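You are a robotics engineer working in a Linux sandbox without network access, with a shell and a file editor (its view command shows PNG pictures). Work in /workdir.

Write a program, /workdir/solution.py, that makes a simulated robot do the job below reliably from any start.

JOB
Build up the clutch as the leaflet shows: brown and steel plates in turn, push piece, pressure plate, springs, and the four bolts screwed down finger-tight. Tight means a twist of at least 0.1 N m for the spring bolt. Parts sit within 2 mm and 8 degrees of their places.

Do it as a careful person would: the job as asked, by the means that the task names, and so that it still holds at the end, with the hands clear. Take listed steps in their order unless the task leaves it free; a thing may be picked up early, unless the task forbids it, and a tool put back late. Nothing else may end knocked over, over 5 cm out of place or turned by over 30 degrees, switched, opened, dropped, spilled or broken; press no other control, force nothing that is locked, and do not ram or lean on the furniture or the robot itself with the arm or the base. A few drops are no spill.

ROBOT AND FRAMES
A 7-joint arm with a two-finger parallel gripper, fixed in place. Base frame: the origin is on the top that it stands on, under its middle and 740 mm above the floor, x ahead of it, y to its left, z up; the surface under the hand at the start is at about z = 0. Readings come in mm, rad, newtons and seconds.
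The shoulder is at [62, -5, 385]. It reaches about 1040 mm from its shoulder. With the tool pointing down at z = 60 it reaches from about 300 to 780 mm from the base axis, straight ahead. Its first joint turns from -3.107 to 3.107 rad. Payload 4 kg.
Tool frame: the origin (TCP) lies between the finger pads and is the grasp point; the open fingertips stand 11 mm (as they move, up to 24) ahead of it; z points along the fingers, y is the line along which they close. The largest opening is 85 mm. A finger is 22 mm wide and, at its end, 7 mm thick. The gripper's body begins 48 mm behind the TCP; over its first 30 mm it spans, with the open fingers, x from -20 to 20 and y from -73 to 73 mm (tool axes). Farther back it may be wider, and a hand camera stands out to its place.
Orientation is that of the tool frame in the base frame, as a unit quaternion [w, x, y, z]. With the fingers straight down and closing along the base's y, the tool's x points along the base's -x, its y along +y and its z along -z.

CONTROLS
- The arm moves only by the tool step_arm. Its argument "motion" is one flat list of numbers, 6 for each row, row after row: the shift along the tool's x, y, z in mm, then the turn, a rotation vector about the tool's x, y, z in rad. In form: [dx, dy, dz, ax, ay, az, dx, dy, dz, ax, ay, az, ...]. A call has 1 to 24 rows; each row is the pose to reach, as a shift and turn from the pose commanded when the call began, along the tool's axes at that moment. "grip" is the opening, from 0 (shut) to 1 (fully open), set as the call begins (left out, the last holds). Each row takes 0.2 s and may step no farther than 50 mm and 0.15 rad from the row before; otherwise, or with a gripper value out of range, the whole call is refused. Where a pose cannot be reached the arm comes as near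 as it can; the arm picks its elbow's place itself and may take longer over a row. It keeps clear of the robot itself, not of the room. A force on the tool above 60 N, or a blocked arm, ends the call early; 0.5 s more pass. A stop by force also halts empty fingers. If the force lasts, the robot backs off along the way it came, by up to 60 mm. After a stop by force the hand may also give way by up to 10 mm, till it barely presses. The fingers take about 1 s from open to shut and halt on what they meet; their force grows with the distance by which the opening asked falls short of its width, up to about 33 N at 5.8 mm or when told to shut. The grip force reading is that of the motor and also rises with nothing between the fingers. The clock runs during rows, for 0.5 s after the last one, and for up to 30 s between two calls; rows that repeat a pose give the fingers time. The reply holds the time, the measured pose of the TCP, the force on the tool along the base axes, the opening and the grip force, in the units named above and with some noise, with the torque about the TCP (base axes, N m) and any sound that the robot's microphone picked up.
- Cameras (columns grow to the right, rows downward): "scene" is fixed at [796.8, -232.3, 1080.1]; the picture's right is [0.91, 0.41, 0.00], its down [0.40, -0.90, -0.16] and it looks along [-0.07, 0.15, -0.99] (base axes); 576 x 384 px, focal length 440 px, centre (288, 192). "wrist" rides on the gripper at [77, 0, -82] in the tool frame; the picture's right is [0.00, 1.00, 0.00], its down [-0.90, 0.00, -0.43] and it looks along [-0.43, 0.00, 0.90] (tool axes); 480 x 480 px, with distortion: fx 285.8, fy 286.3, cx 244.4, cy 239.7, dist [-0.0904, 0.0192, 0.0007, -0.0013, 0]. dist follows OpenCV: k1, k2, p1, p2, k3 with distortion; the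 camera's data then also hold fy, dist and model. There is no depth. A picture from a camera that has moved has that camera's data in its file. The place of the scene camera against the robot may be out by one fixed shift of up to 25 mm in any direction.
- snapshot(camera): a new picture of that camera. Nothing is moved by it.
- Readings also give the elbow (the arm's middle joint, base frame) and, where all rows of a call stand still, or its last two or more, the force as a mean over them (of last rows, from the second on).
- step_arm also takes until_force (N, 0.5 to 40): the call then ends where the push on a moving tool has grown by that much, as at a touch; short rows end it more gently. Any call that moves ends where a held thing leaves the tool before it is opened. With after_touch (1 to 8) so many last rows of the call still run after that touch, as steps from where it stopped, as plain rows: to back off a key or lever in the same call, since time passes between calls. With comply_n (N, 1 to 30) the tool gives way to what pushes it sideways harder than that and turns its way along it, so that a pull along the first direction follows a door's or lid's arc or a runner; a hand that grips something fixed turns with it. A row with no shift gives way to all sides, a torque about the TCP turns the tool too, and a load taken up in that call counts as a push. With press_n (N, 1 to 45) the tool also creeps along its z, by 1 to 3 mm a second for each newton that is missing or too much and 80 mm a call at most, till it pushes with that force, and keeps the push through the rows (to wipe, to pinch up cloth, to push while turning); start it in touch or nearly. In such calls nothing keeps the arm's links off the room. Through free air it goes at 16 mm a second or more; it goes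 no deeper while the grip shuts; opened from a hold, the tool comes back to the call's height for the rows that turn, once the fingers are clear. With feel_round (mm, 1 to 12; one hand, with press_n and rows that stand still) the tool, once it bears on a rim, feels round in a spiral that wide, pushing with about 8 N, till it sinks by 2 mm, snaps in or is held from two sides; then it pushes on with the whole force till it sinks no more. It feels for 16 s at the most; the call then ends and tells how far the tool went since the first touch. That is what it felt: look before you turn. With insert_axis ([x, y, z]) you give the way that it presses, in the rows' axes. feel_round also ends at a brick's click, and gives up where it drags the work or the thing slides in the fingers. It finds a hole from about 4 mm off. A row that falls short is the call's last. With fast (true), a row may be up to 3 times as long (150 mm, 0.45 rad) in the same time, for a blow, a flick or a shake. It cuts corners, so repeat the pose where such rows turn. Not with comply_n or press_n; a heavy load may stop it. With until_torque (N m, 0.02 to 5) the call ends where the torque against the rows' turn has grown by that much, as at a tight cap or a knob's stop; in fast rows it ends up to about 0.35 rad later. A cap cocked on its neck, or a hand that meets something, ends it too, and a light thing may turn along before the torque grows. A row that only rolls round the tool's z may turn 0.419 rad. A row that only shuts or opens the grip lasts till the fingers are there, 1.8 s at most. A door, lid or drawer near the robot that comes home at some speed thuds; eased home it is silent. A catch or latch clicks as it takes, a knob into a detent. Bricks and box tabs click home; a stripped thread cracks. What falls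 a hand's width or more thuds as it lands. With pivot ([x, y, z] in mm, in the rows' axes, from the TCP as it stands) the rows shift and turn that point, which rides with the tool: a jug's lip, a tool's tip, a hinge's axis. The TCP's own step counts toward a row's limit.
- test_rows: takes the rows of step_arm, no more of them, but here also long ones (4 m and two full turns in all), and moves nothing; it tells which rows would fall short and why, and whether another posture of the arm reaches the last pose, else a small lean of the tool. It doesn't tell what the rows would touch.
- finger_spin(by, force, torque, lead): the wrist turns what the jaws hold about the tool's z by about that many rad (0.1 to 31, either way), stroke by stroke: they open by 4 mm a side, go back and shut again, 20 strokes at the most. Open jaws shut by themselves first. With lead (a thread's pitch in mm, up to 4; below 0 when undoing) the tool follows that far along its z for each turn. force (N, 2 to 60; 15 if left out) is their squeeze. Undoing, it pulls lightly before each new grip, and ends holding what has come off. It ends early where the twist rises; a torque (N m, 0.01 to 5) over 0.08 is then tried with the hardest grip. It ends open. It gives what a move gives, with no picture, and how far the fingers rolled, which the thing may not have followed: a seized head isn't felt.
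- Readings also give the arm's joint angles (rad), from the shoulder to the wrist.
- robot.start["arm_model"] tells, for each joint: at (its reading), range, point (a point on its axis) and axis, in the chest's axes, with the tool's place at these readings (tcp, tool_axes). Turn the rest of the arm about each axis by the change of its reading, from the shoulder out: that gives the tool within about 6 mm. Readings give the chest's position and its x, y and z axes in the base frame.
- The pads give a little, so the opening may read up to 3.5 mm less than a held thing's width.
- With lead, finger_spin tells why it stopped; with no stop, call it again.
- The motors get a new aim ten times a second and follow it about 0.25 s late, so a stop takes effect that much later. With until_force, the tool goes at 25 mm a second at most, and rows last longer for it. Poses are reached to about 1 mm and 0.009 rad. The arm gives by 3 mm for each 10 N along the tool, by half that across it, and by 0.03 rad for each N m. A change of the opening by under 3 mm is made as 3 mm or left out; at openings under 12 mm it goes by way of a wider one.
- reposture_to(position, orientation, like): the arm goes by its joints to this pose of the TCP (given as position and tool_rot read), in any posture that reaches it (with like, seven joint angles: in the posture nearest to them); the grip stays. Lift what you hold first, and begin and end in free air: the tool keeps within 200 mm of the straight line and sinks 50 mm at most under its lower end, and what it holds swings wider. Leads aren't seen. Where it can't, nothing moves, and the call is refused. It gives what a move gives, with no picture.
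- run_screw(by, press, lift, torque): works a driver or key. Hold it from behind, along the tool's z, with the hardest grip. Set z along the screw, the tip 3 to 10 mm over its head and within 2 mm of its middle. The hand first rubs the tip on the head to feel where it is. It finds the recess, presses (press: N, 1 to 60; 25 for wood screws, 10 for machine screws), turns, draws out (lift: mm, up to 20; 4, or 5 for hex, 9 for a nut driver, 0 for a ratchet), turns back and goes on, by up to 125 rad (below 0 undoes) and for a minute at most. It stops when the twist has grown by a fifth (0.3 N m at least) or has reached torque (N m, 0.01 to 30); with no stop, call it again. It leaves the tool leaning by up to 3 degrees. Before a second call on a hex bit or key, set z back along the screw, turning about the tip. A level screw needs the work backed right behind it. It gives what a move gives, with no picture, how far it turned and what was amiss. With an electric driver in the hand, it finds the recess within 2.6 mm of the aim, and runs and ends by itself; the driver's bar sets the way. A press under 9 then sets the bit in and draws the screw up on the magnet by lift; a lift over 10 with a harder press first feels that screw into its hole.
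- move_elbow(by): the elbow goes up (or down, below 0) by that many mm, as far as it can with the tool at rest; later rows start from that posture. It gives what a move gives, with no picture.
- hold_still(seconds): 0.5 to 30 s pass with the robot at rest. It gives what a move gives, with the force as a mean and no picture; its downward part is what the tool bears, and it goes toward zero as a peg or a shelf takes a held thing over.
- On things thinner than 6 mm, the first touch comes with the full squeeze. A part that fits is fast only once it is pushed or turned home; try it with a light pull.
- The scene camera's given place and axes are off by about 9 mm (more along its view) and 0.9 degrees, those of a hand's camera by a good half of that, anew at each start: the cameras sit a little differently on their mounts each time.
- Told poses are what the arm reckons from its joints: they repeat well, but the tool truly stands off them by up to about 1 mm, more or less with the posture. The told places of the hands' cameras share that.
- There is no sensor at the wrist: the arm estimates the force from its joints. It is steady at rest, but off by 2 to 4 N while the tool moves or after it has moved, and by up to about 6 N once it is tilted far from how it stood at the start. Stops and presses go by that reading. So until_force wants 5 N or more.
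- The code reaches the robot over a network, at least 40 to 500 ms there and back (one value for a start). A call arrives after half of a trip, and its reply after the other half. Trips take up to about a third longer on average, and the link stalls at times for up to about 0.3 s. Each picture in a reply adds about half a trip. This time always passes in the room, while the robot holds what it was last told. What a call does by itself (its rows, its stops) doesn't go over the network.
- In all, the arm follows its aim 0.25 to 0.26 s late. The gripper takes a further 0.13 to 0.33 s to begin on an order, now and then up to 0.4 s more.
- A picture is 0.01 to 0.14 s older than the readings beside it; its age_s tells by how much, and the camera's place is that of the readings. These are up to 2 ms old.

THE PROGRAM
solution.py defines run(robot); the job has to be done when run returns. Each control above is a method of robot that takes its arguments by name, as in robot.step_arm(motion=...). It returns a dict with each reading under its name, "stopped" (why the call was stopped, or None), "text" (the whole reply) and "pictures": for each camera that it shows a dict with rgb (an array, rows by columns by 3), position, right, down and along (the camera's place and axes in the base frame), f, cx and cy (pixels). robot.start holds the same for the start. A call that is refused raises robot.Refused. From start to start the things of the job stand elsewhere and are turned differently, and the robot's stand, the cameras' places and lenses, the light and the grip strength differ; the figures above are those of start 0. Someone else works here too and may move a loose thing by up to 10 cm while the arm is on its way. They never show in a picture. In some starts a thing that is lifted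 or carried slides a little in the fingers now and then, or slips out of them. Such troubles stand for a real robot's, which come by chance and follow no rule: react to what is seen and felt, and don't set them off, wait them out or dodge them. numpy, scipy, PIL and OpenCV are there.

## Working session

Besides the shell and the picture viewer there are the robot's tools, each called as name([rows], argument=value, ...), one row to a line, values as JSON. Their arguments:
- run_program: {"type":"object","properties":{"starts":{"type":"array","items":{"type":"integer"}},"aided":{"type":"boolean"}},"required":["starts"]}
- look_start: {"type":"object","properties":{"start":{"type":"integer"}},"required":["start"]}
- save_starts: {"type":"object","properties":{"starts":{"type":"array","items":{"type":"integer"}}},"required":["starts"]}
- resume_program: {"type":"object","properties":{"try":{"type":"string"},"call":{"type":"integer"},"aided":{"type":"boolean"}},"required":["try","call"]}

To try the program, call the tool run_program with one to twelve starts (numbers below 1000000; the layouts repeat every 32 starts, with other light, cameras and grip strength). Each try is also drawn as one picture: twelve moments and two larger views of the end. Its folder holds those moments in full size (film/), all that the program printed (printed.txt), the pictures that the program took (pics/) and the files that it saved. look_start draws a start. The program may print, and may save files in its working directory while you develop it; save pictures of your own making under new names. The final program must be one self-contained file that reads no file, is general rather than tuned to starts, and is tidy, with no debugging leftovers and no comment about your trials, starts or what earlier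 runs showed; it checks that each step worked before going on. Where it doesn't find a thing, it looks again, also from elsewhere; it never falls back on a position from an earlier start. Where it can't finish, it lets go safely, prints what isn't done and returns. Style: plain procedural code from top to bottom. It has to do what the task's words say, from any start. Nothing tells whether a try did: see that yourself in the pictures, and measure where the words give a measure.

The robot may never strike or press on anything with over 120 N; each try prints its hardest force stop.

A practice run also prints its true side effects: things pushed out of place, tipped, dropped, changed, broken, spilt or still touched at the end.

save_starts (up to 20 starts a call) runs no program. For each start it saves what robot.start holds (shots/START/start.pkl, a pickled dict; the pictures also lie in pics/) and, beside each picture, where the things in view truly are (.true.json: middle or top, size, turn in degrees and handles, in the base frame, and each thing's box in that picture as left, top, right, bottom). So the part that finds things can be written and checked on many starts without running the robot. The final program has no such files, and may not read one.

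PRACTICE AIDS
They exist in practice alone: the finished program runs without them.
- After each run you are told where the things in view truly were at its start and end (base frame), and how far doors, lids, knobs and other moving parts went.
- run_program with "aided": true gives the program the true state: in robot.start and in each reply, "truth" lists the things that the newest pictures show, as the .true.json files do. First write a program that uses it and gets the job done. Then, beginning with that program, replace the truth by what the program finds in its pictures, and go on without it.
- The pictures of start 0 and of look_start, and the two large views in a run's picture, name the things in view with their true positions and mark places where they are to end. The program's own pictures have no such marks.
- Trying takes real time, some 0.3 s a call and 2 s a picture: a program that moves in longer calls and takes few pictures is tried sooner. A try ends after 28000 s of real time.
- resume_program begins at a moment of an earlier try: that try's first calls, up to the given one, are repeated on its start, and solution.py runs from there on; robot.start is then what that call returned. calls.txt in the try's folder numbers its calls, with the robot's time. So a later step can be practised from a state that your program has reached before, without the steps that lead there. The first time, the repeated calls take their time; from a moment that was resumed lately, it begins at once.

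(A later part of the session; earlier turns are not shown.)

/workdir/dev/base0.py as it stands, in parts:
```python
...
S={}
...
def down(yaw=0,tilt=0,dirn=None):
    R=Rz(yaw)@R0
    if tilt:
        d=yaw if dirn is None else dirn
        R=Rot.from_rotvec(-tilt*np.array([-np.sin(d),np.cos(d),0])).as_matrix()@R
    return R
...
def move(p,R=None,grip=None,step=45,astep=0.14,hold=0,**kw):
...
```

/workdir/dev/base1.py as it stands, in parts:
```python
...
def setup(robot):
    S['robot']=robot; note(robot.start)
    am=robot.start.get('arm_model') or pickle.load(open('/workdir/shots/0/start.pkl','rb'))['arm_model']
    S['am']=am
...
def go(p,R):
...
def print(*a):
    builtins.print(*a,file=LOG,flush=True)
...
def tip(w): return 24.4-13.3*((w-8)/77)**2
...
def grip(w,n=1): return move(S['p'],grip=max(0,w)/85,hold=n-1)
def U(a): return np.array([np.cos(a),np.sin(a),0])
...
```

run_program(starts=[0,3,4,6], aided=true)

```text
start 0: the program ran to its end; ended at 134 s after 99 calls; force stops 0; side effects: none; picture: runs/007_start0/film.png
truly, at the start (base frame, mm): friction plate middle [470.0, -38.0, 24.0], turned 0.0 degrees; steel clutch plate middle [830.0, -38.0, 23.0], turned 7.0 degrees; friction plate middle [320.0, -38.0, 24.0], turned 14.0 degrees; steel clutch plate middle [980.0, -38.0, 23.0], turned 21.0 degrees; friction plate middle [470.0, 118.0, 24.0], turned 28.0 degrees; steel clutch plate middle [980.0, 118.0, 23.0], turned 35.0 degrees; friction plate middle [320.0, 118.0, 24.0], turned 42.0 degrees; brass push piece middle [650.0, 0.0, 31.0], turned 0.0 degrees; pressure plate middle [830.0, 118.0, 34.0], turned 0.0 degrees; clutch spring middle [575.0, -42.0, 25.0], turned 0.0 degrees; clutch spring middle [744.0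, -6.0, 25.0], turned 93.0 degrees; clutch spring middle [686.0, -68.0, 25.0], turned 44.0 degrees; clutch spring middle [728.0, -56.0, 25.0], turned 164.0 degrees; spring bolt middle [676.0, -139.0, 13.0], turned -80.0 degrees; spring bolt middle [630.0, -95.0, 27.0], turned 0.0 degrees; spring bolt middle [561.0, -126.0, 13.0], turned -149.0 degrees
truly, at the end (base frame, mm): friction plate middle [468.0, -37.0, 24.0], turned 1.0 degrees; steel clutch plate middle [830.0, -38.0, 23.0], turned 7.0 degrees; friction plate middle [320.0, -38.0, 24.0], turned 14.0 degrees; steel clutch plate middle [980.0, -38.0, 23.0], turned 21.0 degrees; friction plate middle [471.0, 120.0, 24.0], turned 29.0 degrees; steel clutch plate middle [980.0, 118.0, 23.0], turned 35.0 degrees; friction plate middle [320.0, 118.0, 24.0], turned 42.0 degrees; brass push piece middle [650.0, 0.0, 31.0], turned 0.0 degrees; pressure plate middle [830.0, 118.0, 34.0], turned 0.0 degrees; clutch spring middle [575.0, -42.0, 25.0], turned 0.0 degrees; clutch spring middle [744.0, -6.0, 25.0], turned 93.0 degrees; clutch spring middle [686.0, -68.0, 25.0], turned 44.0 degrees; clutch spring middle [728.0, -56.0, 25.0], turned 164.0 degrees; spring bolt middle [676.0, -139.0, 13.0], turned -80.0 degrees; spring bolt middle [630.0, -95.0, 27.0], turned 0.0 degrees; spring bolt middle [561.0, -126.0, 13.0], turned -149.0 degrees

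start 3: the program ran to its end; ended at 142 s after 101 calls; force stops 0; side effects: none; picture: runs/007_start3/film.png
truly, at the start (base frame, mm): friction plate middle [470.0, -38.0, 24.0], turned 0.0 degrees; steel clutch plate middle [830.0, -38.0, 23.0], turned 7.0 degrees; friction plate middle [320.0, -38.0, 24.0], turned 14.0 degrees; steel clutch plate middle [980.0, -38.0, 23.0], turned 21.0 degrees; friction plate middle [470.0, 118.0, 24.0], turned 28.0 degrees; steel clutch plate middle [980.0, 118.0, 23.0], turned 35.0 degrees; friction plate middle [320.0, 118.0, 24.0], turned 42.0 degrees; brass push piece middle [650.0, 0.0, 31.0], turned 0.0 degrees; pressure plate middle [830.0, 118.0, 34.0], turned 0.0 degrees; clutch spring middle [575.0, -42.0, 25.0], turned 0.0 degrees; clutch spring middle [625.0, -42.0, 25.0], turned 50.0 degrees; clutch spring middle [675.0, -42.0, 25.0], turned 100.0 degrees; clutch spring middle [725.0, -42.0, 25.0], turned 150.0 degrees; spring bolt middle [696.0, -138.0, 13.0], turned 61.0 degrees; spring bolt middle [478.0, -127.0, 13.0], turned -120.0 degrees; spring bolt middle [670.0, -95.0, 27.0], turned 0.0 degrees
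truly, at the end (base frame, mm): friction plate middle [471.0, -36.0, 24.0], turned -1.0 degrees; steel clutch plate middle [830.0, -38.0, 23.0], turned 7.0 degrees; friction plate middle [320.0, -38.0, 24.0], turned 14.0 degrees; steel clutch plate middle [980.0, -38.0, 23.0], turned 21.0 degrees; friction plate middle [472.0, 115.0, 24.0], turned 27.0 degrees; steel clutch plate middle [980.0, 118.0, 23.0], turned 35.0 degrees; friction plate middle [320.0, 118.0, 24.0], turned 42.0 degrees; brass push piece middle [650.0, 0.0, 31.0], turned 0.0 degrees; pressure plate middle [830.0, 118.0, 34.0], turned 0.0 degrees; clutch spring middle [575.0, -42.0, 25.0], turned 0.0 degrees; clutch spring middle [625.0, -42.0, 25.0], turned 50.0 degrees; clutch spring middle [675.0, -42.0, 25.0], turned 100.0 degrees; clutch spring middle [725.0, -42.0, 25.0], turned 150.0 degrees; spring bolt middle [696.0, -138.0, 13.0], turned 61.0 degrees; spring bolt middle [478.0, -127.0, 13.0], turned -120.0 degrees; spring bolt middle [670.0, -95.0, 27.0], turned 0.0 degrees

start 4: the program ran to its end; ended at 142 s after 101 calls; force stops 0; side effects: none; picture: runs/007_start4/film.png
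truly, at the start (base frame, mm): friction plate middle [470.0, -38.0, 24.0], turned 0.0 degrees; steel clutch plate middle [830.0, -38.0, 23.0], turned 7.0 degrees; friction plate middle [320.0, -38.0, 24.0], turned 14.0 degrees; steel clutch plate middle [980.0, -38.0, 23.0], turned 21.0 degrees; friction plate middle [470.0, 118.0, 24.0], turned 28.0 degrees; steel clutch plate middle [980.0, 118.0, 23.0], turned 35.0 degrees; friction plate middle [320.0, 118.0, 24.0], turned 42.0 degrees; brass push piece middle [609.0, 6.0, 30.0], turned 42.0 degrees; pressure plate middle [830.0, 118.0, 34.0], turned 0.0 degrees; clutch spring middle [575.0, -42.0, 25.0], turned 0.0 degrees; clutch spring middle [625.0, -60.0, 25.0], turned -86.0 degrees; clutch spring middle [665.0, -57.0, 25.0], turned -135.0 degrees; clutch spring middle [740.0, -26.0, 25.0], turned -131.0 degrees; spring bolt middle [625.0, -132.0, 13.0], turned -103.0 degrees; spring bolt middle [630.0, -95.0, 27.0], turned 0.0 degrees; spring bolt middle [753.0, -134.0, 13.0], turned 152.0 degrees
truly, at the end (base frame, mm): friction plate middle [469.0, -29.0, 24.0], turned -2.0 degrees; steel clutch plate middle [830.0, -38.0, 23.0], turned 7.0 degrees; friction plate middle [320.0, -38.0, 24.0], turned 14.0 degrees; steel clutch plate middle [980.0, -38.0, 23.0], turned 21.0 degrees; friction plate middle [467.0, 122.0, 24.0], turned 24.0 degrees; steel clutch plate middle [980.0, 118.0, 23.0], turned 35.0 degrees; friction plate middle [320.0, 118.0, 24.0], turned 42.0 degrees; brass push piece middle [609.0, 6.0, 30.0], turned 42.0 degrees; pressure plate middle [830.0, 118.0, 34.0], turned 0.0 degrees; clutch spring middle [575.0, -42.0, 25.0], turned 0.0 degrees; clutch spring middle [625.0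, -60.0, 25.0], turned -86.0 degrees; clutch spring middle [665.0, -57.0, 25.0], turned -135.0 degrees; clutch spring middle [740.0, -26.0, 25.0], turned -131.0 degrees; spring bolt middle [625.0, -132.0, 13.0], turned -103.0 degrees; spring bolt middle [630.0, -95.0, 27.0], turned 0.0 degrees; spring bolt middle [753.0, -134.0, 13.0], turned 152.0 degrees

start 6: the program ran to its end; ended at 118 s after 97 calls; force stops 0; side effects: none; picture: runs/007_start6/film.png
truly, at the start (base frame, mm): friction plate middle [470.0, -38.0, 24.0], turned 0.0 degrees; steel clutch plate middle [830.0, -38.0, 23.0], turned 7.0 degrees; friction plate middle [320.0, -38.0, 24.0], turned 14.0 degrees; steel clutch plate middle [980.0, -38.0, 23.0], turned 21.0 degrees; friction plate middle [470.0, 118.0, 24.0], turned 28.0 degrees; steel clutch plate middle [980.0, 118.0, 23.0], turned 35.0 degrees; friction plate middle [320.0, 118.0, 24.0], turned 42.0 degrees; brass push piece middle [650.0, 0.0, 31.0], turned 0.0 degrees; pressure plate middle [830.0, 118.0, 34.0], turned 0.0 degrees; clutch spring middle [575.0, -42.0, 25.0], turned 0.0 degrees; clutch spring middle [625.0, -42.0, 25.0], turned 50.0 degrees; clutch spring middle [675.0, -42.0, 25.0], turned 100.0 degrees; clutch spring middle [724.0, 6.0, 25.0], turned -5.0 degrees; spring bolt middle [590.0, -95.0, 27.0], turned 0.0 degrees; spring bolt middle [591.0, -133.0, 13.0], turned 142.0 degrees; spring bolt middle [670.0, -95.0, 27.0], turned 0.0 degrees
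truly, at the end (base frame, mm): friction plate middle [469.0, -33.0, 24.0], turned 1.0 degrees; steel clutch plate middle [830.0, -38.0, 23.0], turned 7.0 degrees; friction plate middle [320.0, -38.0, 24.0], turned 14.0 degrees; steel clutch plate middle [980.0, -38.0, 23.0], turned 21.0 degrees; friction plate middle [473.0, 110.0, 24.0], turned 28.0 degrees; steel clutch plate middle [980.0, 118.0, 23.0], turned 35.0 degrees; friction plate middle [320.0, 118.0, 24.0], turned 42.0 degrees; brass push piece middle [650.0, 0.0, 31.0], turned 0.0 degrees; pressure plate middle [830.0, 118.0, 34.0], turned 0.0 degrees; clutch spring middle [575.0, -42.0, 25.0], turned 0.0 degrees; clutch spring middle [625.0, -42.0, 25.0], turned 50.0 degrees; clutch spring middle [675.0, -42.0, 25.0], turned 100.0 degrees; clutch spring middle [724.0, 6.0, 25.0], turned -5.0 degrees; spring bolt middle [590.0, -95.0, 27.0], turned 0.0 degrees; spring bolt middle [591.0, -133.0, 13.0], turned 142.0 degrees; spring bolt middle [670.0, -95.0, 27.0], turned 0.0 degrees
```

```bash
cd /workdir; for R in $(ls -d runs/* | tail -4); do echo $R; cut -c1-190 $R/log.txt | sed 's/friction plate//' | grep -v '^go'; done
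```

```text
runs/007_start0
== pick 0 [470.0, -38.0, 24.0] 0.0 tab zt 19.5 w 21.1 F [-1.7, -1.6, -0.3] t 12.3
     [469.0, -39.0, 26.0] yaw 0.0 tilt 0 [24.0, 28.0] tcp [469.1  12.3  46.6] w 21.1
== pick 1 [470.0, 118.0, 24.0] 28.0 gap zt 19.5 w 14.4 F [-1.3, -1.3, 1.6] t 25.0
     [470.0, 117.0, 27.0] yaw 29.0 tilt 1 [25.0, 29.0] tcp [465.7 164.7  46.8] w 14.4
== pick 2 [469.0, -39.0, 24.0] 0.0 tab zt 14.5 w 21.1 F [-2.1, -1.1, 0.7] t 37.8
     [469.0, -38.0, 26.0] yaw 1.0 tilt 0 [23.0, 28.0] tcp [469.2  12.5  41.4] w 21.1
== pick 3 [470.0, 118.0, 24.0] 29.0 gap zt 14.5 w 14.1 F [-1.1, -2.1, 4.2] t 50.2
     [470.0, 117.0, 25.0] yaw 29.0 tilt 0 [23.0, 27.0] tcp [465.6 164.2  42. ] w 14.1
== pick 4 [469.0, -38.0, 24.0] 1.0 tab zt 19.5 w 21.1 F [-1.2, -1.2, 0.4] t 62.7
     [469.0, -38.0, 26.0] yaw 1.0 tilt 0 [24.0, 28.0] tcp [468.8  12.8  46.6] w 21.1
== pick 5 [470.0, 117.0, 24.0] 29.0 gap zt 19.5 w 14.4 F [-1.1, 0.5, -1.1] t 75.3
     [470.0, 115.0, 26.0] yaw 29.0 tilt 0 [24.0, 29.0] tcp [464.8 162.7  46.5] w 14.4
== pick 6 [469.0, -37.0, 24.0] 1.0 tab zt 14.5 w 21.1 F [0.7, -3.2, -0.4] t 87.6
     [468.0, -37.0, 26.0] yaw 1.0 tilt 0 [24.0, 28.0] tcp [467.3  14.2  41.7] w 21.1
== pick 7 [470.0, 116.0, 24.0] 29.0 gap zt 14.5 w 14.4 F [-6.7, -8.0, 18.1] t 100.6
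  !! t 102.4 p [464.5 165.1 142.4] F [-1.6, -0.2, -2.1] w 0.0 ff 23.8 ['stopped in row 5: the held thing left the tool; the commanded pose is now the measured one']
     [471.0, 120.0, 24.0] yaw 29.0 tilt 0 [22.0, 25.0] tcp [464.5 165.1 142.4] w 0.0
== pick 8 [468.0, -37.0, 24.0] 1.0 tab zt 19.5 w 21.1 F [0.4, -1.0, 0.6] t 111.4
     [468.0, -37.0, 26.0] yaw 1.0 tilt 0 [24.0, 28.0] tcp [467.6  13.9  46.3] w 21.1
== pick 9 [471.0, 120.0, 24.0] 29.0 gap zt 19.5 w 14.4 F [-0.7, 0.0, 0.0] t 125.8
     [471.0, 120.0, 27.0] yaw 29.0 tilt 0 [25.0, 29.0] tcp [466.  166.8  46.5] w 14.4
real 104.78653860092163
runs/007_start3
== pick 0 [470.0, -38.0, 24.0] 0.0 tab zt 19.5 w 21.2 F [-0.4, 0.2, 1.4] t 12.4
     [471.0, -37.0, 26.0] yaw 0.0 tilt 0 [24.0, 28.0] tcp [470.2  13.2  47. ] w 21.2
== pick 1 [470.0, 118.0, 24.0] 28.0 gap zt 19.5 w 14.5 F [0.5, -0.4, 0.2] t 25.2
     [471.0, 117.0, 27.0] yaw 27.0 tilt 1 [24.0, 29.0] tcp [466.8 164.   47. ] w 14.5
== pick 2 [471.0, -37.0, 24.0] 0.0 tab zt 14.5 w 21.2 F [-1.5, 0.3, 0.2] t 38.5
     [471.0, -37.0, 26.0] yaw -1.0 tilt 0 [24.0, 28.0] tcp [470.8  13.6  41.2] w 21.2
== pick 3 [471.0, 117.0, 24.0] 27.0 gap zt 14.5 w 13.9 F [0.6, -1.3, 2.3] t 52.0
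     [471.0, 117.0, 26.0] yaw 27.0 tilt 1 [23.0, 28.0] tcp [467.1 164.3  41.4] w 13.9
== pick 4 [471.0, -37.0, 24.0] -1.0 tab zt 19.5 w 21.2 F [1.4, -0.2, 0.4] t 67.3
     [470.0, -36.0, 27.0] yaw -1.0 tilt 0 [25.0, 29.0] tcp [471.7  15.   46.6] w 21.2
== pick 5 [471.0, 117.0, 24.0] 27.0 gap zt 19.5 w 14.5 F [0.6, 0.1, -0.3] t 80.1
     [472.0, 116.0, 26.0] yaw 27.0 tilt 0 [24.0, 28.0] tcp [468.4 163.3  47.1] w 14.5
== pick 6 [471.0, -36.0, 24.0] -1.0 tab zt 14.5 w 21.2 F [0.9, 1.8, 4.6] t 94.5
     [471.0, -36.0, 26.0] yaw -1.0 tilt 0 [25.0, 28.0] tcp [472.   14.8  41. ] w 21.2
== pick 7 [472.0, 116.0, 24.0] 27.0 gap zt 14.5 w 13.9 F [0.7, -2.8, 3.0] t 107.2
     [472.0, 116.0, 24.0] yaw 28.0 tilt 0 [22.0, 27.0] tcp [468.5 162.8  40.9] w 13.9
== pick 8 [471.0, -36.0, 24.0] -1.0 tab zt 19.5 w 21.2 F [0.5, -0.3, 0.3] t 120.1
     [470.0, -36.0, 26.0] yaw -1.0 tilt 0 [24.0, 28.0] tcp [471.4  15.7  46.7] w 21.2
== pick 9 [472.0, 116.0, 24.0] 28.0 gap zt 19.5 w 14.5 F [0.4, -0.9, 3.5] t 133.6
     [474.0, 115.0, 26.0] yaw 27.0 tilt 1 [23.0, 29.0] tcp [469.3 162.3  46.9] w 14.5
real 108.4818663597107
runs/007_start4
== pick 0 [470.0, -38.0, 24.0] 0.0 tab zt 19.5 w 21.2 F [-0.3, 1.1, 0.5] t 13.0
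     [470.0, -37.0, 25.0] yaw 0.0 tilt 0 [24.0, 27.0] tcp [469.5  12.4  46.6] w 21.2
== pick 1 [470.0, 118.0, 24.0] 28.0 gap zt 19.5 w 14.5 F [-1.1, -0.4, 3.3] t 26.7
     [470.0, 119.0, 27.0] yaw 27.0 tilt 0 [25.0, 28.0] tcp [466.  164.7  46.9] w 14.5
== pick 2 [470.0, -36.0, 24.0] 0.0 tab zt 14.5 w 21.2 F [-0.3, 0.0, -0.7] t 39.4
     [469.0, -35.0, 26.0] yaw 0.0 tilt 0 [25.0, 28.0] tcp [469.8  14.8  41.2] w 21.2
== pick 3 [470.0, 119.0, 24.0] 27.0 gap zt 14.5 w 13.9 F [-0.6, -0.7, 4.1] t 52.4
     [469.0, 119.0, 26.0] yaw 26.0 tilt 1 [22.0, 30.0] tcp [465.9 165.4  41.4] w 13.9
== pick 4 [469.0, -35.0, 24.0] 0.0 tab zt 19.5 w 21.2 F [0.5, -0.7, 0.3] t 65.8
     [470.0, -33.0, 25.0] yaw -1.0 tilt 0 [23.0, 28.0] tcp [470.1  16.3  45.8] w 21.2
== pick 5 [469.0, 119.0, 24.0] 26.0 gap zt 19.5 w 14.5 F [0.4, -0.8, 0.3] t 79.1
     [469.0, 120.0, 27.0] yaw 25.0 tilt 0 [25.0, 29.0] tcp [466.7 166.3  47.1] w 14.5
== pick 6 [470.0, -33.0, 24.0] -1.0 tab zt 14.5 w 21.2 F [0.3, -0.3, -0.3] t 92.4
     [469.0, -31.0, 27.0] yaw -1.0 tilt 0 [25.0, 29.0] tcp [470.6  18.5  41.2] w 21.2
== pick 7 [469.0, 120.0, 24.0] 25.0 gap zt 14.5 w 13.9 F [-0.5, 0.0, -0.1] t 106.7
     [468.0, 122.0, 27.0] yaw 25.0 tilt 0 [25.0, 29.0] tcp [466.2 168.2  41.6] w 13.9
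== pick 8 [469.0, -31.0, 24.0] -1.0 tab zt 19.5 w 21.2 F [1.4, -0.3, -0.1] t 121.4
     [469.0, -29.0, 26.0] yaw -2.0 tilt 1 [24.0, 29.0] tcp [470.   20.1  46. ] w 21.2
== pick 9 [468.0, 122.0, 24.0] 25.0 gap zt 19.5 w 14.5 F [0.0, -0.6, -0.4] t 133.8
     [467.0, 122.0, 26.0] yaw 24.0 tilt 0 [24.0, 28.0] tcp [465.8 168.3  46.1] w 14.5
real 103.46657061576843
runs/007_start6
== pick 0 [470.0, -38.0, 24.0] 0.0 tab zt 19.5 w 21.2 F [1.3, -0.8, 0.2] t 11.5
     [469.0, -38.0, 25.0] yaw 1.0 tilt 1 [23.0, 28.0] tcp [469.5  13.3  45.6] w 21.2
== pick 1 [470.0, 118.0, 24.0] 28.0 gap zt 19.5 w 14.4 F [0.7, -1.2, 0.1] t 22.9
     [470.0, 116.0, 26.0] yaw 28.0 tilt 1 [24.0, 29.0] tcp [466.  164.2  46.1] w 14.4
== pick 2 [469.0, -38.0, 24.0] 1.0 tab zt 14.5 w 21.2 F [0.4, -0.2, -0.2] t 34.2
     [470.0, -39.0, 27.0] yaw 0.0 tilt 1 [24.0, 29.0] tcp [469.2  12.2  42. ] w 21.2
== pick 3 [471.0, 117.0, 24.0] 28.0 gap zt 14.5 w 14.4 F [-3.1, -8.7, 10.2] t 45.9
     [472.0, 115.0, 24.0] yaw 28.0 tilt 1 [21.0, 28.0] tcp [467.2 163.1  42.7] w 14.4
== pick 4 [470.0, -39.0, 24.0] 0.0 tab zt 19.5 w 21.2 F [0.2, -1.1, 0.1] t 57.5
     [470.0, -39.0, 27.0] yaw 0.0 tilt 0 [24.0, 29.0] tcp [469.9  11.8  45.9] w 21.2
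== pick 5 [472.0, 115.0, 24.0] 28.0 gap zt 19.5 w 14.4 F [1.1, -2.0, 4.7] t 69.4
  !! t 70.7 p [466.4 161.8 133.6] F [-0.7, 0.0, -1.9] w 0.0 ff 20.3 ['stopped in row 5: the held thing left the tool; the commanded pose is now the measured one']
     [472.0, 114.0, 24.0] yaw 28.0 tilt 0 [22.0, 25.0] tcp [466.4 161.8 133.6] w 0.0
== pick 6 [470.0, -40.0, 24.0] 0.0 tab zt 14.5 w 21.2 F [0.5, -2.3, 4.3] t 78.4
     [470.0, -40.0, 25.0] yaw 0.0 tilt 1 [23.0, 27.0] tcp [469.6  11.8  41.5] w 21.2
== pick 7 [472.0, 114.0, 24.0] 28.0 gap zt 14.5 w 14.4 F [-2.6, -6.5, 17.0] t 89.8
     [473.0, 111.0, 25.0] yaw 28.0 tilt 2 [21.0, 29.0] tcp [468.2 158.7  45. ] w 14.4
== pick 8 [470.0, -39.0, 24.0] 0.0 tab zt 19.5 w 21.2 F [-0.3, -0.2, 0.8] t 101.7
  !! t 103.2 p [470.5  11.3 153.6] F [1.4, -0.8, -1.2] w 0.0 ff 20.3 ['stopped in row 5: the held thing left the tool; the commanded pose is now the measured one']
     [469.0, -33.0, 24.0] yaw 1.0 tilt 0 [22.0, 25.0] tcp [470.5  11.3 153.6] w 0.0
== pick 9 [473.0, 111.0, 24.0] 28.0 gap zt 19.5 w 14.4 F [0.6, -1.3, 3.9] t 110.4
     [473.0, 110.0, 24.0] yaw 28.0 tilt 1 [22.0, 27.0] tcp [468.6 157.2  46.3] w 14.4
real 101.6368932723999
```

```bash
cd /workdir; cat > solution.py <<'EOF'
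exec(open('/workdir/dev/base1.py').read())
def run(robot):
    setup(robot); t0=time.time()
    go([500,0,200],down(np.pi))
    def near(name,xy):
        T=[t for t in robot.snapshot(camera='wrist')['truth'] if name in t['name']]
        return min(T,key=lambda t:np.linalg.norm(np.array(t['centre'][:2])-xy[:2]))
    P={'friction':np.array([470,-38,0.]),'clutch spring':np.array([575,-42,0.])}; H=dict(P)
    for k in range(20):
        name=list(P)[k%2]
        move(P[name]+[0,30,130],down(np.pi))
        t=near(name,P[name]); C=np.array(t['centre'],float)*[1,1,0]
        if np.linalg.norm(C-P[name])>4: print('MOVED',name,P[name],t)
        P[name]=C
        if t['tilt']>3: print('tilted',name,t['centre'],t['tilt']); continue
        if name=='friction':
            j=round((90-t['yaw'])/45); ang=np.radians(t['yaw']+45*j); w,rm=21,51; zt=t['foot_top_z'][0]-8
            zt=max(zt,12.5)
        else: ang=np.pi/2; w,rm=20,0; zt=14
        R=down(ang+np.pi/2); g=C+rm*U(ang)+[0,0,zt+tip(w)]
        move(g+[0,0,35],R,grip=(w+8)/85); move(g,R)
        r=grip(0,2); out=[]; t1=r['time_s']; dz=S['p'][2]-t['centre'][2]; f=r['force'][2]
        for d in ([0,0,60],[-40,30,110],[-40,30,110],[0,0,12]):
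            r=move(g+d+(H[name]-C)*(d[2]<20),R,step=20,hold=6)
            t=near(name,C)
            out.append(f"{r['time_s']-t1:.1f}s:{S['p'][2]-t['centre'][2]-dz:.0f}/{t['tilt']}")
            if r['stopped']: out.append('LOST '+r['stopped'][:18]+str(t['centre'])); P[name]=np.array(t['centre'])*[1,1,0.]; break
        else:
            move(S['p']-[0,0,11.5-max(0,S['p'][2]-t['centre'][2]-dz)]); P[name]=H[name]
        print(k,name[-6:],'t',t1,'f',f,*out)
        grip(w+8); move(S['p']+[0,0,60])
EOF
```

```text
(no output)
```

run_program(starts=[0,6,7,10,13,14], aided=true)

```text
start 0: the program ran to its end; ended at 426 s after 321 calls; force stops 1, the hardest at 60 N; side effects: none; picture: runs/008_start0/film.png
truly, at the start (base frame, mm): friction plate middle [470.0, -38.0, 24.0], turned 0.0 degrees; steel clutch plate middle [830.0, -38.0, 23.0], turned 7.0 degrees; friction plate middle [320.0, -38.0, 24.0], turned 14.0 degrees; steel clutch plate middle [980.0, -38.0, 23.0], turned 21.0 degrees; friction plate middle [470.0, 118.0, 24.0], turned 28.0 degrees; steel clutch plate middle [980.0, 118.0, 23.0], turned 35.0 degrees; friction plate middle [320.0, 118.0, 24.0], turned 42.0 degrees; brass push piece middle [650.0, 0.0, 31.0], turned 0.0 degrees; pressure plate middle [830.0, 118.0, 34.0], turned 0.0 degrees; clutch spring middle [575.0, -42.0, 25.0], turned 0.0 degrees; clutch spring middle [744.0, -6.0, 25.0], turned 93.0 degrees; clutch spring middle [686.0, -68.0, 25.0], turned 44.0 degrees; clutch spring middle [728.0, -56.0, 25.0], turned 164.0 degrees; spring bolt middle [676.0, -139.0, 13.0], turned -80.0 degrees; spring bolt middle [630.0, -95.0, 27.0], turned 0.0 degrees; spring bolt middle [561.0, -126.0,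 13.0], turned -149.0 degrees
truly, at the end (base frame, mm): friction plate middle [471.0, -38.0, 24.0], turned -2.0 degrees; steel clutch plate middle [830.0, -38.0, 23.0], turned 7.0 degrees; friction plate middle [320.0, -38.0, 24.0], turned 14.0 degrees; steel clutch plate middle [980.0, -38.0, 23.0], turned 21.0 degrees; friction plate middle [470.0, 118.0, 24.0], turned 28.0 degrees; steel clutch plate middle [980.0, 118.0, 23.0], turned 35.0 degrees; friction plate middle [320.0, 118.0, 24.0], turned 42.0 degrees; brass push piece middle [650.0, 0.0, 31.0], turned 0.0 degrees; pressure plate middle [830.0, 118.0, 34.0], turned 0.0 degrees; clutch spring middle [576.0, -42.0, 25.0], turned 5.0 degrees; clutch spring middle [744.0, -6.0, 25.0], turned 93.0 degrees; clutch spring middle [686.0, -68.0, 25.0], turned 44.0 degrees; clutch spring middle [728.0, -56.0, 25.0], turned 164.0 degrees; spring bolt middle [676.0, -139.0, 13.0], turned -80.0 degrees; spring bolt middle [630.0, -95.0, 27.0], turned 0.0 degrees; spring bolt middle [561.0, -126.0, 13.0], turned -149.0 degrees

start 6: the program ran to its end; ended at 363 s after 307 calls; force stops 1, the hardest at 60 N; side effects: none; picture: runs/008_start6/film.png
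truly, at the start (base frame, mm): friction plate middle [470.0, -38.0, 24.0], turned 0.0 degrees; steel clutch plate middle [830.0, -38.0, 23.0], turned 7.0 degrees; friction plate middle [320.0, -38.0, 24.0], turned 14.0 degrees; steel clutch plate middle [980.0, -38.0, 23.0], turned 21.0 degrees; friction plate middle [470.0, 118.0, 24.0], turned 28.0 degrees; steel clutch plate middle [980.0, 118.0, 23.0], turned 35.0 degrees; friction plate middle [320.0, 118.0, 24.0], turned 42.0 degrees; brass push piece middle [650.0, 0.0, 31.0], turned 0.0 degrees; pressure plate middle [830.0, 118.0, 34.0], turned 0.0 degrees; clutch spring middle [575.0, -42.0, 25.0], turned 0.0 degrees; clutch spring middle [625.0, -42.0, 25.0], turned 50.0 degrees; clutch spring middle [675.0, -42.0, 25.0], turned 100.0 degrees; clutch spring middle [724.0, 6.0, 25.0], turned -5.0 degrees; spring bolt middle [590.0, -95.0, 27.0], turned 0.0 degrees; spring bolt middle [591.0, -133.0, 13.0], turned 142.0 degrees; spring bolt middle [670.0, -95.0, 27.0], turned 0.0 degrees
truly, at the end (base frame, mm): friction plate middle [470.0, -38.0, 24.0], turned 0.0 degrees; steel clutch plate middle [830.0, -38.0, 23.0], turned 7.0 degrees; friction plate middle [320.0, -38.0, 24.0], turned 14.0 degrees; steel clutch plate middle [980.0, -38.0, 23.0], turned 21.0 degrees; friction plate middle [470.0, 118.0, 24.0], turned 28.0 degrees; steel clutch plate middle [980.0, 118.0, 23.0], turned 35.0 degrees; friction plate middle [320.0, 118.0, 24.0], turned 42.0 degrees; brass push piece middle [650.0, 0.0, 31.0], turned 0.0 degrees; pressure plate middle [830.0, 118.0, 34.0], turned 0.0 degrees; clutch spring middle [575.0, -43.0, 25.0], turned 1.0 degrees; clutch spring middle [625.0, -42.0, 25.0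], turned 50.0 degrees; clutch spring middle [675.0, -42.0, 25.0], turned 100.0 degrees; clutch spring middle [724.0, 6.0, 25.0], turned -5.0 degrees; spring bolt middle [590.0, -95.0, 27.0], turned 0.0 degrees; spring bolt middle [591.0, -133.0, 13.0], turned 142.0 degrees; spring bolt middle [670.0, -95.0, 27.0], turned 0.0 degrees

start 7: the program ran to its end; ended at 378 s after 321 calls; force stops 1, the hardest at 60 N; side effects: none; picture: runs/008_start7/film.png
truly, at the start (base frame, mm): friction plate middle [470.0, -38.0, 24.0], turned 0.0 degrees; steel clutch plate middle [830.0, -38.0, 23.0], turned 7.0 degrees; friction plate middle [320.0, -38.0, 24.0], turned 14.0 degrees; steel clutch plate middle [980.0, -38.0, 23.0], turned 21.0 degrees; friction plate middle [470.0, 118.0, 24.0], turned 28.0 degrees; steel clutch plate middle [980.0, 118.0, 23.0], turned 35.0 degrees; friction plate middle [320.0, 118.0, 24.0], turned 42.0 degrees; brass push piece middle [650.0, 0.0, 31.0], turned 0.0 degrees; pressure plate middle [830.0, 118.0, 34.0], turned 0.0 degrees; clutch spring middle [642.0, -60.0, 25.0], turned -77.0 degrees; clutch spring middle [743.0, 2.0, 25.0], turned 164.0 degrees; clutch spring middle [693.0, -64.0, 25.0], turned 66.0 degrees; clutch spring middle [749.0, 115.0, 25.0], turned 82.0 degrees; spring bolt middle [719.0, -134.0, 11.0], turned 144.0 degrees; spring bolt middle [556.0, -138.0, 13.0], turned -126.0 degrees; spring bolt middle [653.0, -134.0, 13.0], turned -167.0 degrees
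truly, at the end (base frame, mm): friction plate middle [469.0, -36.0, 24.0], turned -2.0 degrees; steel clutch plate middle [830.0, -38.0, 23.0], turned 7.0 degrees; friction plate middle [320.0, -38.0, 24.0], turned 14.0 degrees; steel clutch plate middle [980.0, -38.0, 23.0], turned 21.0 degrees; friction plate middle [470.0, 118.0, 24.0], turned 28.0 degrees; steel clutch plate middle [980.0, 118.0, 23.0], turned 35.0 degrees; friction plate middle [320.0, 118.0, 24.0], turned 42.0 degrees; brass push piece middle [650.0, 0.0, 31.0], turned 0.0 degrees; pressure plate middle [830.0, 118.0, 34.0], turned 0.0 degrees; clutch spring middle [575.0, -41.0, 25.0], turned -67.0 degrees; clutch spring middle [743.0, 2.0, 25.0], turned 164.0 degrees; clutch spring middle [693.0, -64.0, 25.0], turned 66.0 degrees; clutch spring middle [749.0, 115.0, 25.0], turned 82.0 degrees; spring bolt middle [719.0, -134.0, 11.0], turned 144.0 degrees; spring bolt middle [556.0, -138.0, 13.0], turned -126.0 degrees; spring bolt middle [653.0, -134.0, 13.0], turned -167.0 degrees

start 10: the program ran to its end; ended at 404 s after 321 calls; force stops 0; side effects: none; picture: runs/008_start10/film.png
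truly, at the start (base frame, mm): friction plate middle [470.0, -38.0, 24.0], turned 0.0 degrees; steel clutch plate middle [830.0, -38.0, 23.0], turned 7.0 degrees; friction plate middle [320.0, -38.0, 24.0], turned 14.0 degrees; steel clutch plate middle [980.0, -38.0, 23.0], turned 21.0 degrees; friction plate middle [470.0, 118.0, 24.0], turned 28.0 degrees; steel clutch plate middle [980.0, 118.0, 23.0], turned 35.0 degrees; friction plate middle [320.0, 118.0, 24.0], turned 42.0 degrees; brass push piece middle [650.0, 0.0, 31.0], turned 0.0 degrees; pressure plate middle [830.0, 118.0, 34.0], turned 0.0 degrees; clutch spring middle [575.0, -42.0, 25.0], turned 0.0 degrees; clutch spring middle [609.0, -52.0, 25.0], turned -176.0 degrees; clutch spring middle [675.0, -42.0, 25.0], turned 100.0 degrees; clutch spring middle [733.0, -4.0, 25.0], turned 130.0 degrees; spring bolt middle [643.0, -136.0, 13.0], turned -10.0 degrees; spring bolt middle [607.0, -129.0, 13.0], turned -179.0 degrees; spring bolt middle [543.0, -131.0, 13.0], turned 95.0 degrees
truly, at the end (base frame, mm): friction plate middle [471.0, -38.0, 24.0], turned 4.0 degrees; steel clutch plate middle [830.0, -38.0, 23.0], turned 7.0 degrees; friction plate middle [320.0, -38.0, 24.0], turned 14.0 degrees; steel clutch plate middle [980.0, -38.0, 23.0], turned 21.0 degrees; friction plate middle [470.0, 118.0, 24.0], turned 28.0 degrees; steel clutch plate middle [980.0, 118.0, 23.0], turned 35.0 degrees; friction plate middle [320.0, 118.0, 24.0], turned 42.0 degrees; brass push piece middle [650.0, 0.0, 31.0], turned 0.0 degrees; pressure plate middle [830.0, 118.0, 34.0], turned 0.0 degrees; clutch spring middle [576.0, -42.0, 25.0], turned 0.0 degrees; clutch spring middle [609.0,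 -52.0, 25.0], turned -176.0 degrees; clutch spring middle [675.0, -42.0, 25.0], turned 100.0 degrees; clutch spring middle [733.0, -4.0, 25.0], turned 130.0 degrees; spring bolt middle [643.0, -136.0, 13.0], turned -10.0 degrees; spring bolt middle [607.0, -129.0, 13.0], turned -179.0 degrees; spring bolt middle [543.0, -131.0, 13.0], turned 95.0 degrees

start 13: the program ran to its end; ended at 365 s after 321 calls; force stops 1, the hardest at 60 N; side effects: none; picture: runs/008_start13/film.png
truly, at the start (base frame, mm): friction plate middle [470.0, -38.0, 24.0], turned 0.0 degrees; steel clutch plate middle [830.0, -38.0, 23.0], turned 7.0 degrees; friction plate middle [320.0, -38.0, 24.0], turned 14.0 degrees; steel clutch plate middle [980.0, -38.0, 23.0], turned 21.0 degrees; friction plate middle [470.0, 118.0, 24.0], turned 28.0 degrees; steel clutch plate middle [980.0, 118.0, 23.0], turned 35.0 degrees; friction plate middle [320.0, 118.0, 24.0], turned 42.0 degrees; brass push piece middle [650.0, 0.0, 31.0], turned 0.0 degrees; pressure plate middle [830.0, 118.0, 34.0], turned 0.0 degrees; clutch spring middle [612.0, -32.0, 25.0], turned -14.0 degrees; clutch spring middle [703.0, 2.0, 25.0], turned 48.0 degrees; clutch spring middle [658.0, -42.0, 25.0], turned -43.0 degrees; clutch spring middle [725.0, -42.0, 25.0], turned 150.0 degrees; spring bolt middle [569.0, -125.0, 13.0], turned 59.0 degrees; spring bolt middle [669.0, -95.0, 27.0], turned -54.0 degrees; spring bolt middle [723.0, -135.0, 13.0], turned -131.0 degrees
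truly, at the end (base frame, mm): friction plate middle [469.0, -38.0, 24.0], turned -1.0 degrees; steel clutch plate middle [830.0, -38.0, 23.0], turned 7.0 degrees; friction plate middle [320.0, -38.0, 24.0], turned 14.0 degrees; steel clutch plate middle [980.0, -38.0, 23.0], turned 21.0 degrees; friction plate middle [470.0, 118.0, 24.0], turned 28.0 degrees; steel clutch plate middle [980.0, 118.0, 23.0], turned 35.0 degrees; friction plate middle [320.0, 118.0, 24.0], turned 42.0 degrees; brass push piece middle [650.0, 0.0, 31.0], turned 0.0 degrees; pressure plate middle [830.0, 118.0, 34.0], turned 0.0 degrees; clutch spring middle [576.0, -41.0, 25.0], turned -23.0 degrees; clutch spring middle [703.0, 2.0, 25.0], turned 48.0 degrees; clutch spring middle [658.0, -42.0, 25.0], turned -43.0 degrees; spring bolt middle [569.0, -125.0, 13.0], turned 59.0 degrees; spring bolt middle [669.0, -95.0, 27.0], turned -54.0 degrees; spring bolt middle [723.0, -135.0, 13.0], turned -131.0 degrees; spring bolt middle [662.0, -140.0, 13.0], turned -38.0 degrees

start 14: the program ran to its end; ended at 368 s after 309 calls; force stops 0; side effects: none; picture: runs/008_start14/film.png
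truly, at the start (base frame, mm): friction plate middle [470.0, -38.0, 24.0], turned 0.0 degrees; steel clutch plate middle [830.0, -38.0, 23.0], turned 7.0 degrees; friction plate middle [320.0, -38.0, 24.0], turned 14.0 degrees; steel clutch plate middle [980.0, -38.0, 23.0], turned 21.0 degrees; friction plate middle [470.0, 118.0, 24.0], turned 28.0 degrees; steel clutch plate middle [980.0, 118.0, 23.0], turned 35.0 degrees; friction plate middle [320.0, 118.0, 24.0], turned 42.0 degrees; brass push piece middle [650.0, 0.0, 31.0], turned 0.0 degrees; pressure plate middle [830.0, 118.0, 34.0], turned 0.0 degrees; clutch spring middle [575.0, -42.0, 25.0], turned 0.0 degrees; clutch spring middle [625.0, -42.0, 25.0], turned 50.0 degrees; clutch spring middle [714.0, 10.0, 25.0], turned -112.0 degrees; clutch spring middle [725.0, -42.0, 25.0], turned 150.0 degrees; spring bolt middle [590.0, -95.0, 27.0], turned 0.0 degrees; spring bolt middle [545.0, -140.0, 13.0], turned -57.0 degrees; spring bolt middle [611.0, -139.0, 13.0], turned -39.0 degrees
truly, at the end (base frame, mm): friction plate middle [469.0, -39.0, 24.0], turned -5.0 degrees; steel clutch plate middle [830.0, -38.0, 23.0], turned 7.0 degrees; friction plate middle [320.0, -38.0, 24.0], turned 14.0 degrees; steel clutch plate middle [980.0, -38.0, 23.0], turned 21.0 degrees; friction plate middle [471.0, 117.0, 24.0], turned 28.0 degrees; steel clutch plate middle [980.0, 118.0, 23.0], turned 35.0 degrees; friction plate middle [320.0, 118.0, 24.0], turned 42.0 degrees; brass push piece middle [650.0, 0.0, 31.0], turned 0.0 degrees; pressure plate middle [830.0, 118.0, 34.0], turned 0.0 degrees; clutch spring middle [576.0, -41.0, 25.0], turned 23.0 degrees; clutch spring middle [625.0, -42.0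, 25.0], turned 50.0 degrees; clutch spring middle [714.0, 10.0, 25.0], turned -112.0 degrees; clutch spring middle [725.0, -42.0, 25.0], turned 150.0 degrees; spring bolt middle [590.0, -95.0, 27.0], turned 0.0 degrees; spring bolt middle [545.0, -140.0, 13.0], turned -57.0 degrees; spring bolt middle [611.0, -139.0, 13.0], turned -39.0 degrees
```

```bash
cd /workdir; for R in $(ls -d runs/008*); do echo $R; cut -c1-190 $R/log.txt | grep -v '^go' | grep -v -E 's:-?[01]/[01] .*s:-?[01]/[01] .*s:-?[01]/[01] .*s:-?[01]/[01]$'; done
```

```text
runs/008_start0
4 iction t 97.2 f 4.6 2.6s:-0/1 5.7s:-0/2 8.2s:-0/2 11.7s:-0/2
6 iction t 139.0 f 2.7 2.5s:-0/1 5.6s:-0/1 8.0s:-2/1 11.5s:-0/1
14 iction t 306.2 f 3.3 2.5s:-0/2 5.6s:-0/2 8.1s:-0/2 11.6s:-1/2
16 iction t 348.0 f 5.0 2.6s:2/1 5.6s:1/0 8.1s:1/0 11.6s:1/0
runs/008_start10
1 spring t 32.9 f -0.2 2.5s:0/1 5.3s:109/0 7.7s:110/0 11.0s:0/0
3 spring t 72.2 f 0.0 2.5s:0/1 5.4s:110/0 7.7s:110/0 11.0s:0/0
5 spring t 113.4 f -0.9 2.5s:0/0 5.4s:109/0 7.7s:110/0 11.0s:1/1
7 spring t 152.9 f 0.9 2.4s:0/0 5.3s:109/0 7.7s:110/0 10.9s:0/0
9 spring t 192.0 f 0.2 2.5s:0/0 5.4s:110/0 7.7s:110/0 11.0s:0/0
11 spring t 231.3 f -0.2 2.6s:1/0 5.5s:110/0 7.8s:111/0 11.1s:1/1
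13 spring t 270.7 f 0.3 2.7s:1/1 5.6s:111/0 7.9s:111/0 11.2s:0/1
15 spring t 310.3 f 1.5 2.6s:0/0 5.5s:110/0 7.8s:110/0 11.1s:0/0
17 spring t 349.6 f 0.3 2.7s:1/0 5.7s:111/0 8.0s:111/0 11.3s:0/0
19 spring t 389.4 f -1.2 2.7s:1/0 5.6s:110/0 8.0s:111/0 11.3s:1/0
runs/008_start13
MOVED clutch spring [575. -42.   0.] {'name': 'clutch spring', 'centre': [612.0, -32.0, 25.0], 'size': [20.0, 20.0, 25.0], 'yaw': -14.0, 'tilt': 0, 'foot_top_z': [12.0, 37.0]}
1 spring t 30.5 f 0.4 2.4s:0/0 5.0s:110/0 7.0s:110/0 10.1s:0/0
4 iction t 83.9 f 5.7 2.4s:2/1 5.0s:1/1 7.1s:1/0 10.1s:1/1
13 spring t 244.5 f -0.2 2.5s:60/0 5.2s:110/0 7.2s:110/0 10.2s:12/0
MOVED clutch spring [575. -42.   0.] {'name': 'clutch spring', 'centre': [544.0, -92.0, 25.0], 'size': [20.0, 20.0, 25.0], 'yaw': -21.0, 'tilt': 0, 'foot_top_z': [12.0, 37.0]}
runs/008_start14
3 spring t 68.2 f 0.0 2.6s:1/0 5.4s:0/0 7.6s:110/0 10.8s:0/0
5 spring t 106.2 f 0.4 2.6s:1/0 5.4s:110/0 7.6s:110/0 10.8s:1/0
8 iction t 162.8 f 4.6 2.4s:-0/1 4.4s:108/2 LOST stopped in row 7: [425.0, 24.0, 25.0]
10 iction t 194.1 f 26.6 2.4s:-10/10 5.1s:-9/9 7.3s:-9/9 10.9s:-9/8
11 spring t 213.6 f -0.4 2.6s:0/1 5.4s:110/0 7.6s:0/0 10.8s:1/0
13 spring t 251.2 f 0.4 2.6s:0/0 5.4s:110/0 7.6s:110/0 10.7s:1/1
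14 iction t 270.1 f -1.9 1.3s:60/0 LOST stopped in row 5: [468.0, -34.0, 24.0]
15 spring t 279.0 f -1.0 2.4s:1/1 5.2s:110/0 7.4s:110/0 10.6s:1/0
19 spring t 353.8 f 0.5 2.6s:1/0 5.4s:110/0 7.5s:110/0 10.7s:0/0
runs/008_start6
5 spring t 105.1 f -0.9 2.7s:0/0 5.4s:110/0 7.6s:1/0 10.8s:1/1
6 iction t 124.5 f 1.4 1.2s:58/0 LOST stopped in row 4: [470.0, -38.0, 24.0]
7 spring t 133.1 f -0.7 2.4s:-0/1 5.2s:109/0 7.4s:110/0 10.6s:-0/0
11 spring t 208.3 f 0.2 2.6s:0/0 5.4s:110/0 7.6s:111/0 10.8s:-0/0
15 spring t 284.0 f 0.4 2.6s:0/0 5.4s:111/0 7.6s:111/0 10.8s:1/0
16 iction t 303.0 f 2.8 1.4s:57/0 LOST stopped in row 5: [470.0, -32.0, 24.0]
17 spring t 311.8 f -0.7 2.6s:0/0 5.3s:1/1 7.5s:110/0 10.7s:-0/0
runs/008_start7
MOVED clutch spring [575. -42.   0.] {'name': 'clutch spring', 'centre': [642.0, -60.0, 25.0], 'size': [20.0, 20.0, 25.0], 'yaw': -77.0, 'tilt': 0, 'foot_top_z': [12.0, 37.0]}
1 spring t 31.1 f 15.3 2.4s:1/1 5.1s:0/1 7.3s:102/0 10.5s:4/0
14 iction t 271.9 f 0.6 2.5s:7/2 5.3s:6/2 7.4s:6/2 10.5s:6/2
```

```bash
cd /workdir; for R in $(ls -d runs/008*); do echo $R; grep '^go' $R/log.txt | cut -c1-200; grep -v '^go' $R/log.txt | awk '{print $1,$2,$4,$6}' | awk '$4>8 || $4<-8' | head; done; head -3 runs/008_start0/calls.txt; grep -n -v -E 'step_arm$|snapshot$' runs/008_start0/calls.txt | head
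```

```text
runs/008_start0
go t 8.1 [500   0 200] err [-0.3  0.2  0.1] [-2.  0. -2.] q [-0.01  0.57 -0.01  1.83  0.01  0.75 -0.01] dq 0.01 None
runs/008_start10
go t 7.8 [500   0 200] err [ 0.1 -0.2  0.2] [-0. -2. -2.] q [-0.01  0.56 -0.    1.83  0.    0.75  0.  ] dq 0.0 None
12 iction 251.0 8.9
runs/008_start13
go t 7.8 [500   0 200] err [-0.2  0.  -0.3] [-0. -2.  6.] q [-0.    0.57 -0.    1.83  0.    0.74  0.  ] dq 0.0 None
runs/008_start14
go t 7.8 [500   0 200] err [-0.1 -0.5  0.3] [ 4.  2. -4.] q [-0.02  0.57 -0.03  1.82  0.02  0.75 -0.01] dq 0.03 None
10 iction 194.1 26.6
runs/008_start6
go t 7.6 [500   0 200] err [ 0.  -0.3 -0.3] [ 0.  0. -6.] q [-0.01  0.57 -0.    1.83  0.    0.75 -0.  ] dq 0.0 None
runs/008_start7
go t 7.2 [500   0 200] err [0.4 0.1 0.4] [4. 2. 2.] q [-0.    0.57  0.    1.82 -0.01  0.75  0.01] dq 0.01 None
1 spring 31.1 15.3
1 8.1 s reposture_to
2 9.2 s step_arm
3 9.5 s snapshot
1:1 8.1 s reposture_to
```

```bash
cd /workdir; python3 - <<'EOF'
import numpy as np
for s in (0,6,7,13):
    L=[l.split() for l in open(f'runs/008_start{s}/calls.txt')]
    t=np.array([float(l[1]) for l in L]); d=np.diff(t)
    if len(d)==320:
        D=d.reshape(10,32); M=np.median(D,0); bad=np.argwhere(np.abs(D-M)>.45)
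        print(s,[(int(i),int(j),round(D[i,j],1),round(M[j],1)) for i,j in bad])
        if s==0: print([(j,l[3][:4]) for j,l in enumerate(L[1:33])])
EOF
sed -n 1,4p runs/008_start0/log.txt; cat runs/008_start0/printed.txt | head
```

```text
0 []
[(0, 'step'), (1, 'snap'), (2, 'step'), (3, 'step'), (4, 'step'), (5, 'step'), (6, 'snap'), (7, 'step'), (8, 'snap'), (9, 'step'), (10, 'snap'), (11, 'step'), (12, 'snap'), (13, 'step'), (14, 'step'), (15, 'step'), (16, 'step'), (17, 'snap'), (18, 'step'), (19, 'step'), (20, 'step'), (21, 'step'), (22, 'snap'), (23, 'step'), (24, 'snap'), (25, 'step'), (26, 'snap'), (27, 'step'), (28, 'snap'), (29, 'step'), (30, 'step'), (31, 'step')]
7 [(0, 2, np.float64(1.5), np.float64(1.0)), (0, 18, np.float64(1.6), np.float64(1.0))]
13 [(0, 2, np.float64(1.5), np.float64(1.0)), (9, 14, np.float64(1.7), np.float64(1.2))]
go t 8.1 [500   0 200] err [-0.3  0.2  0.1] [-2.  0. -2.] q [-0.01  0.57 -0.01  1.83  0.01  0.75 -0.01] dq 0.01 None
0 iction t 13.9 f 1.1 2.5s:1/1 5.6s:0/1 8.0s:0/1 11.5s:0/1
1 spring t 34.8 f -1.1 2.8s:-0/0 5.9s:1/0 8.4s:1/0 11.8s:0/0
2 iction t 55.7 f 5.7 2.5s:1/0 5.6s:1/0 8.1s:1/0 11.6s:0/0
```

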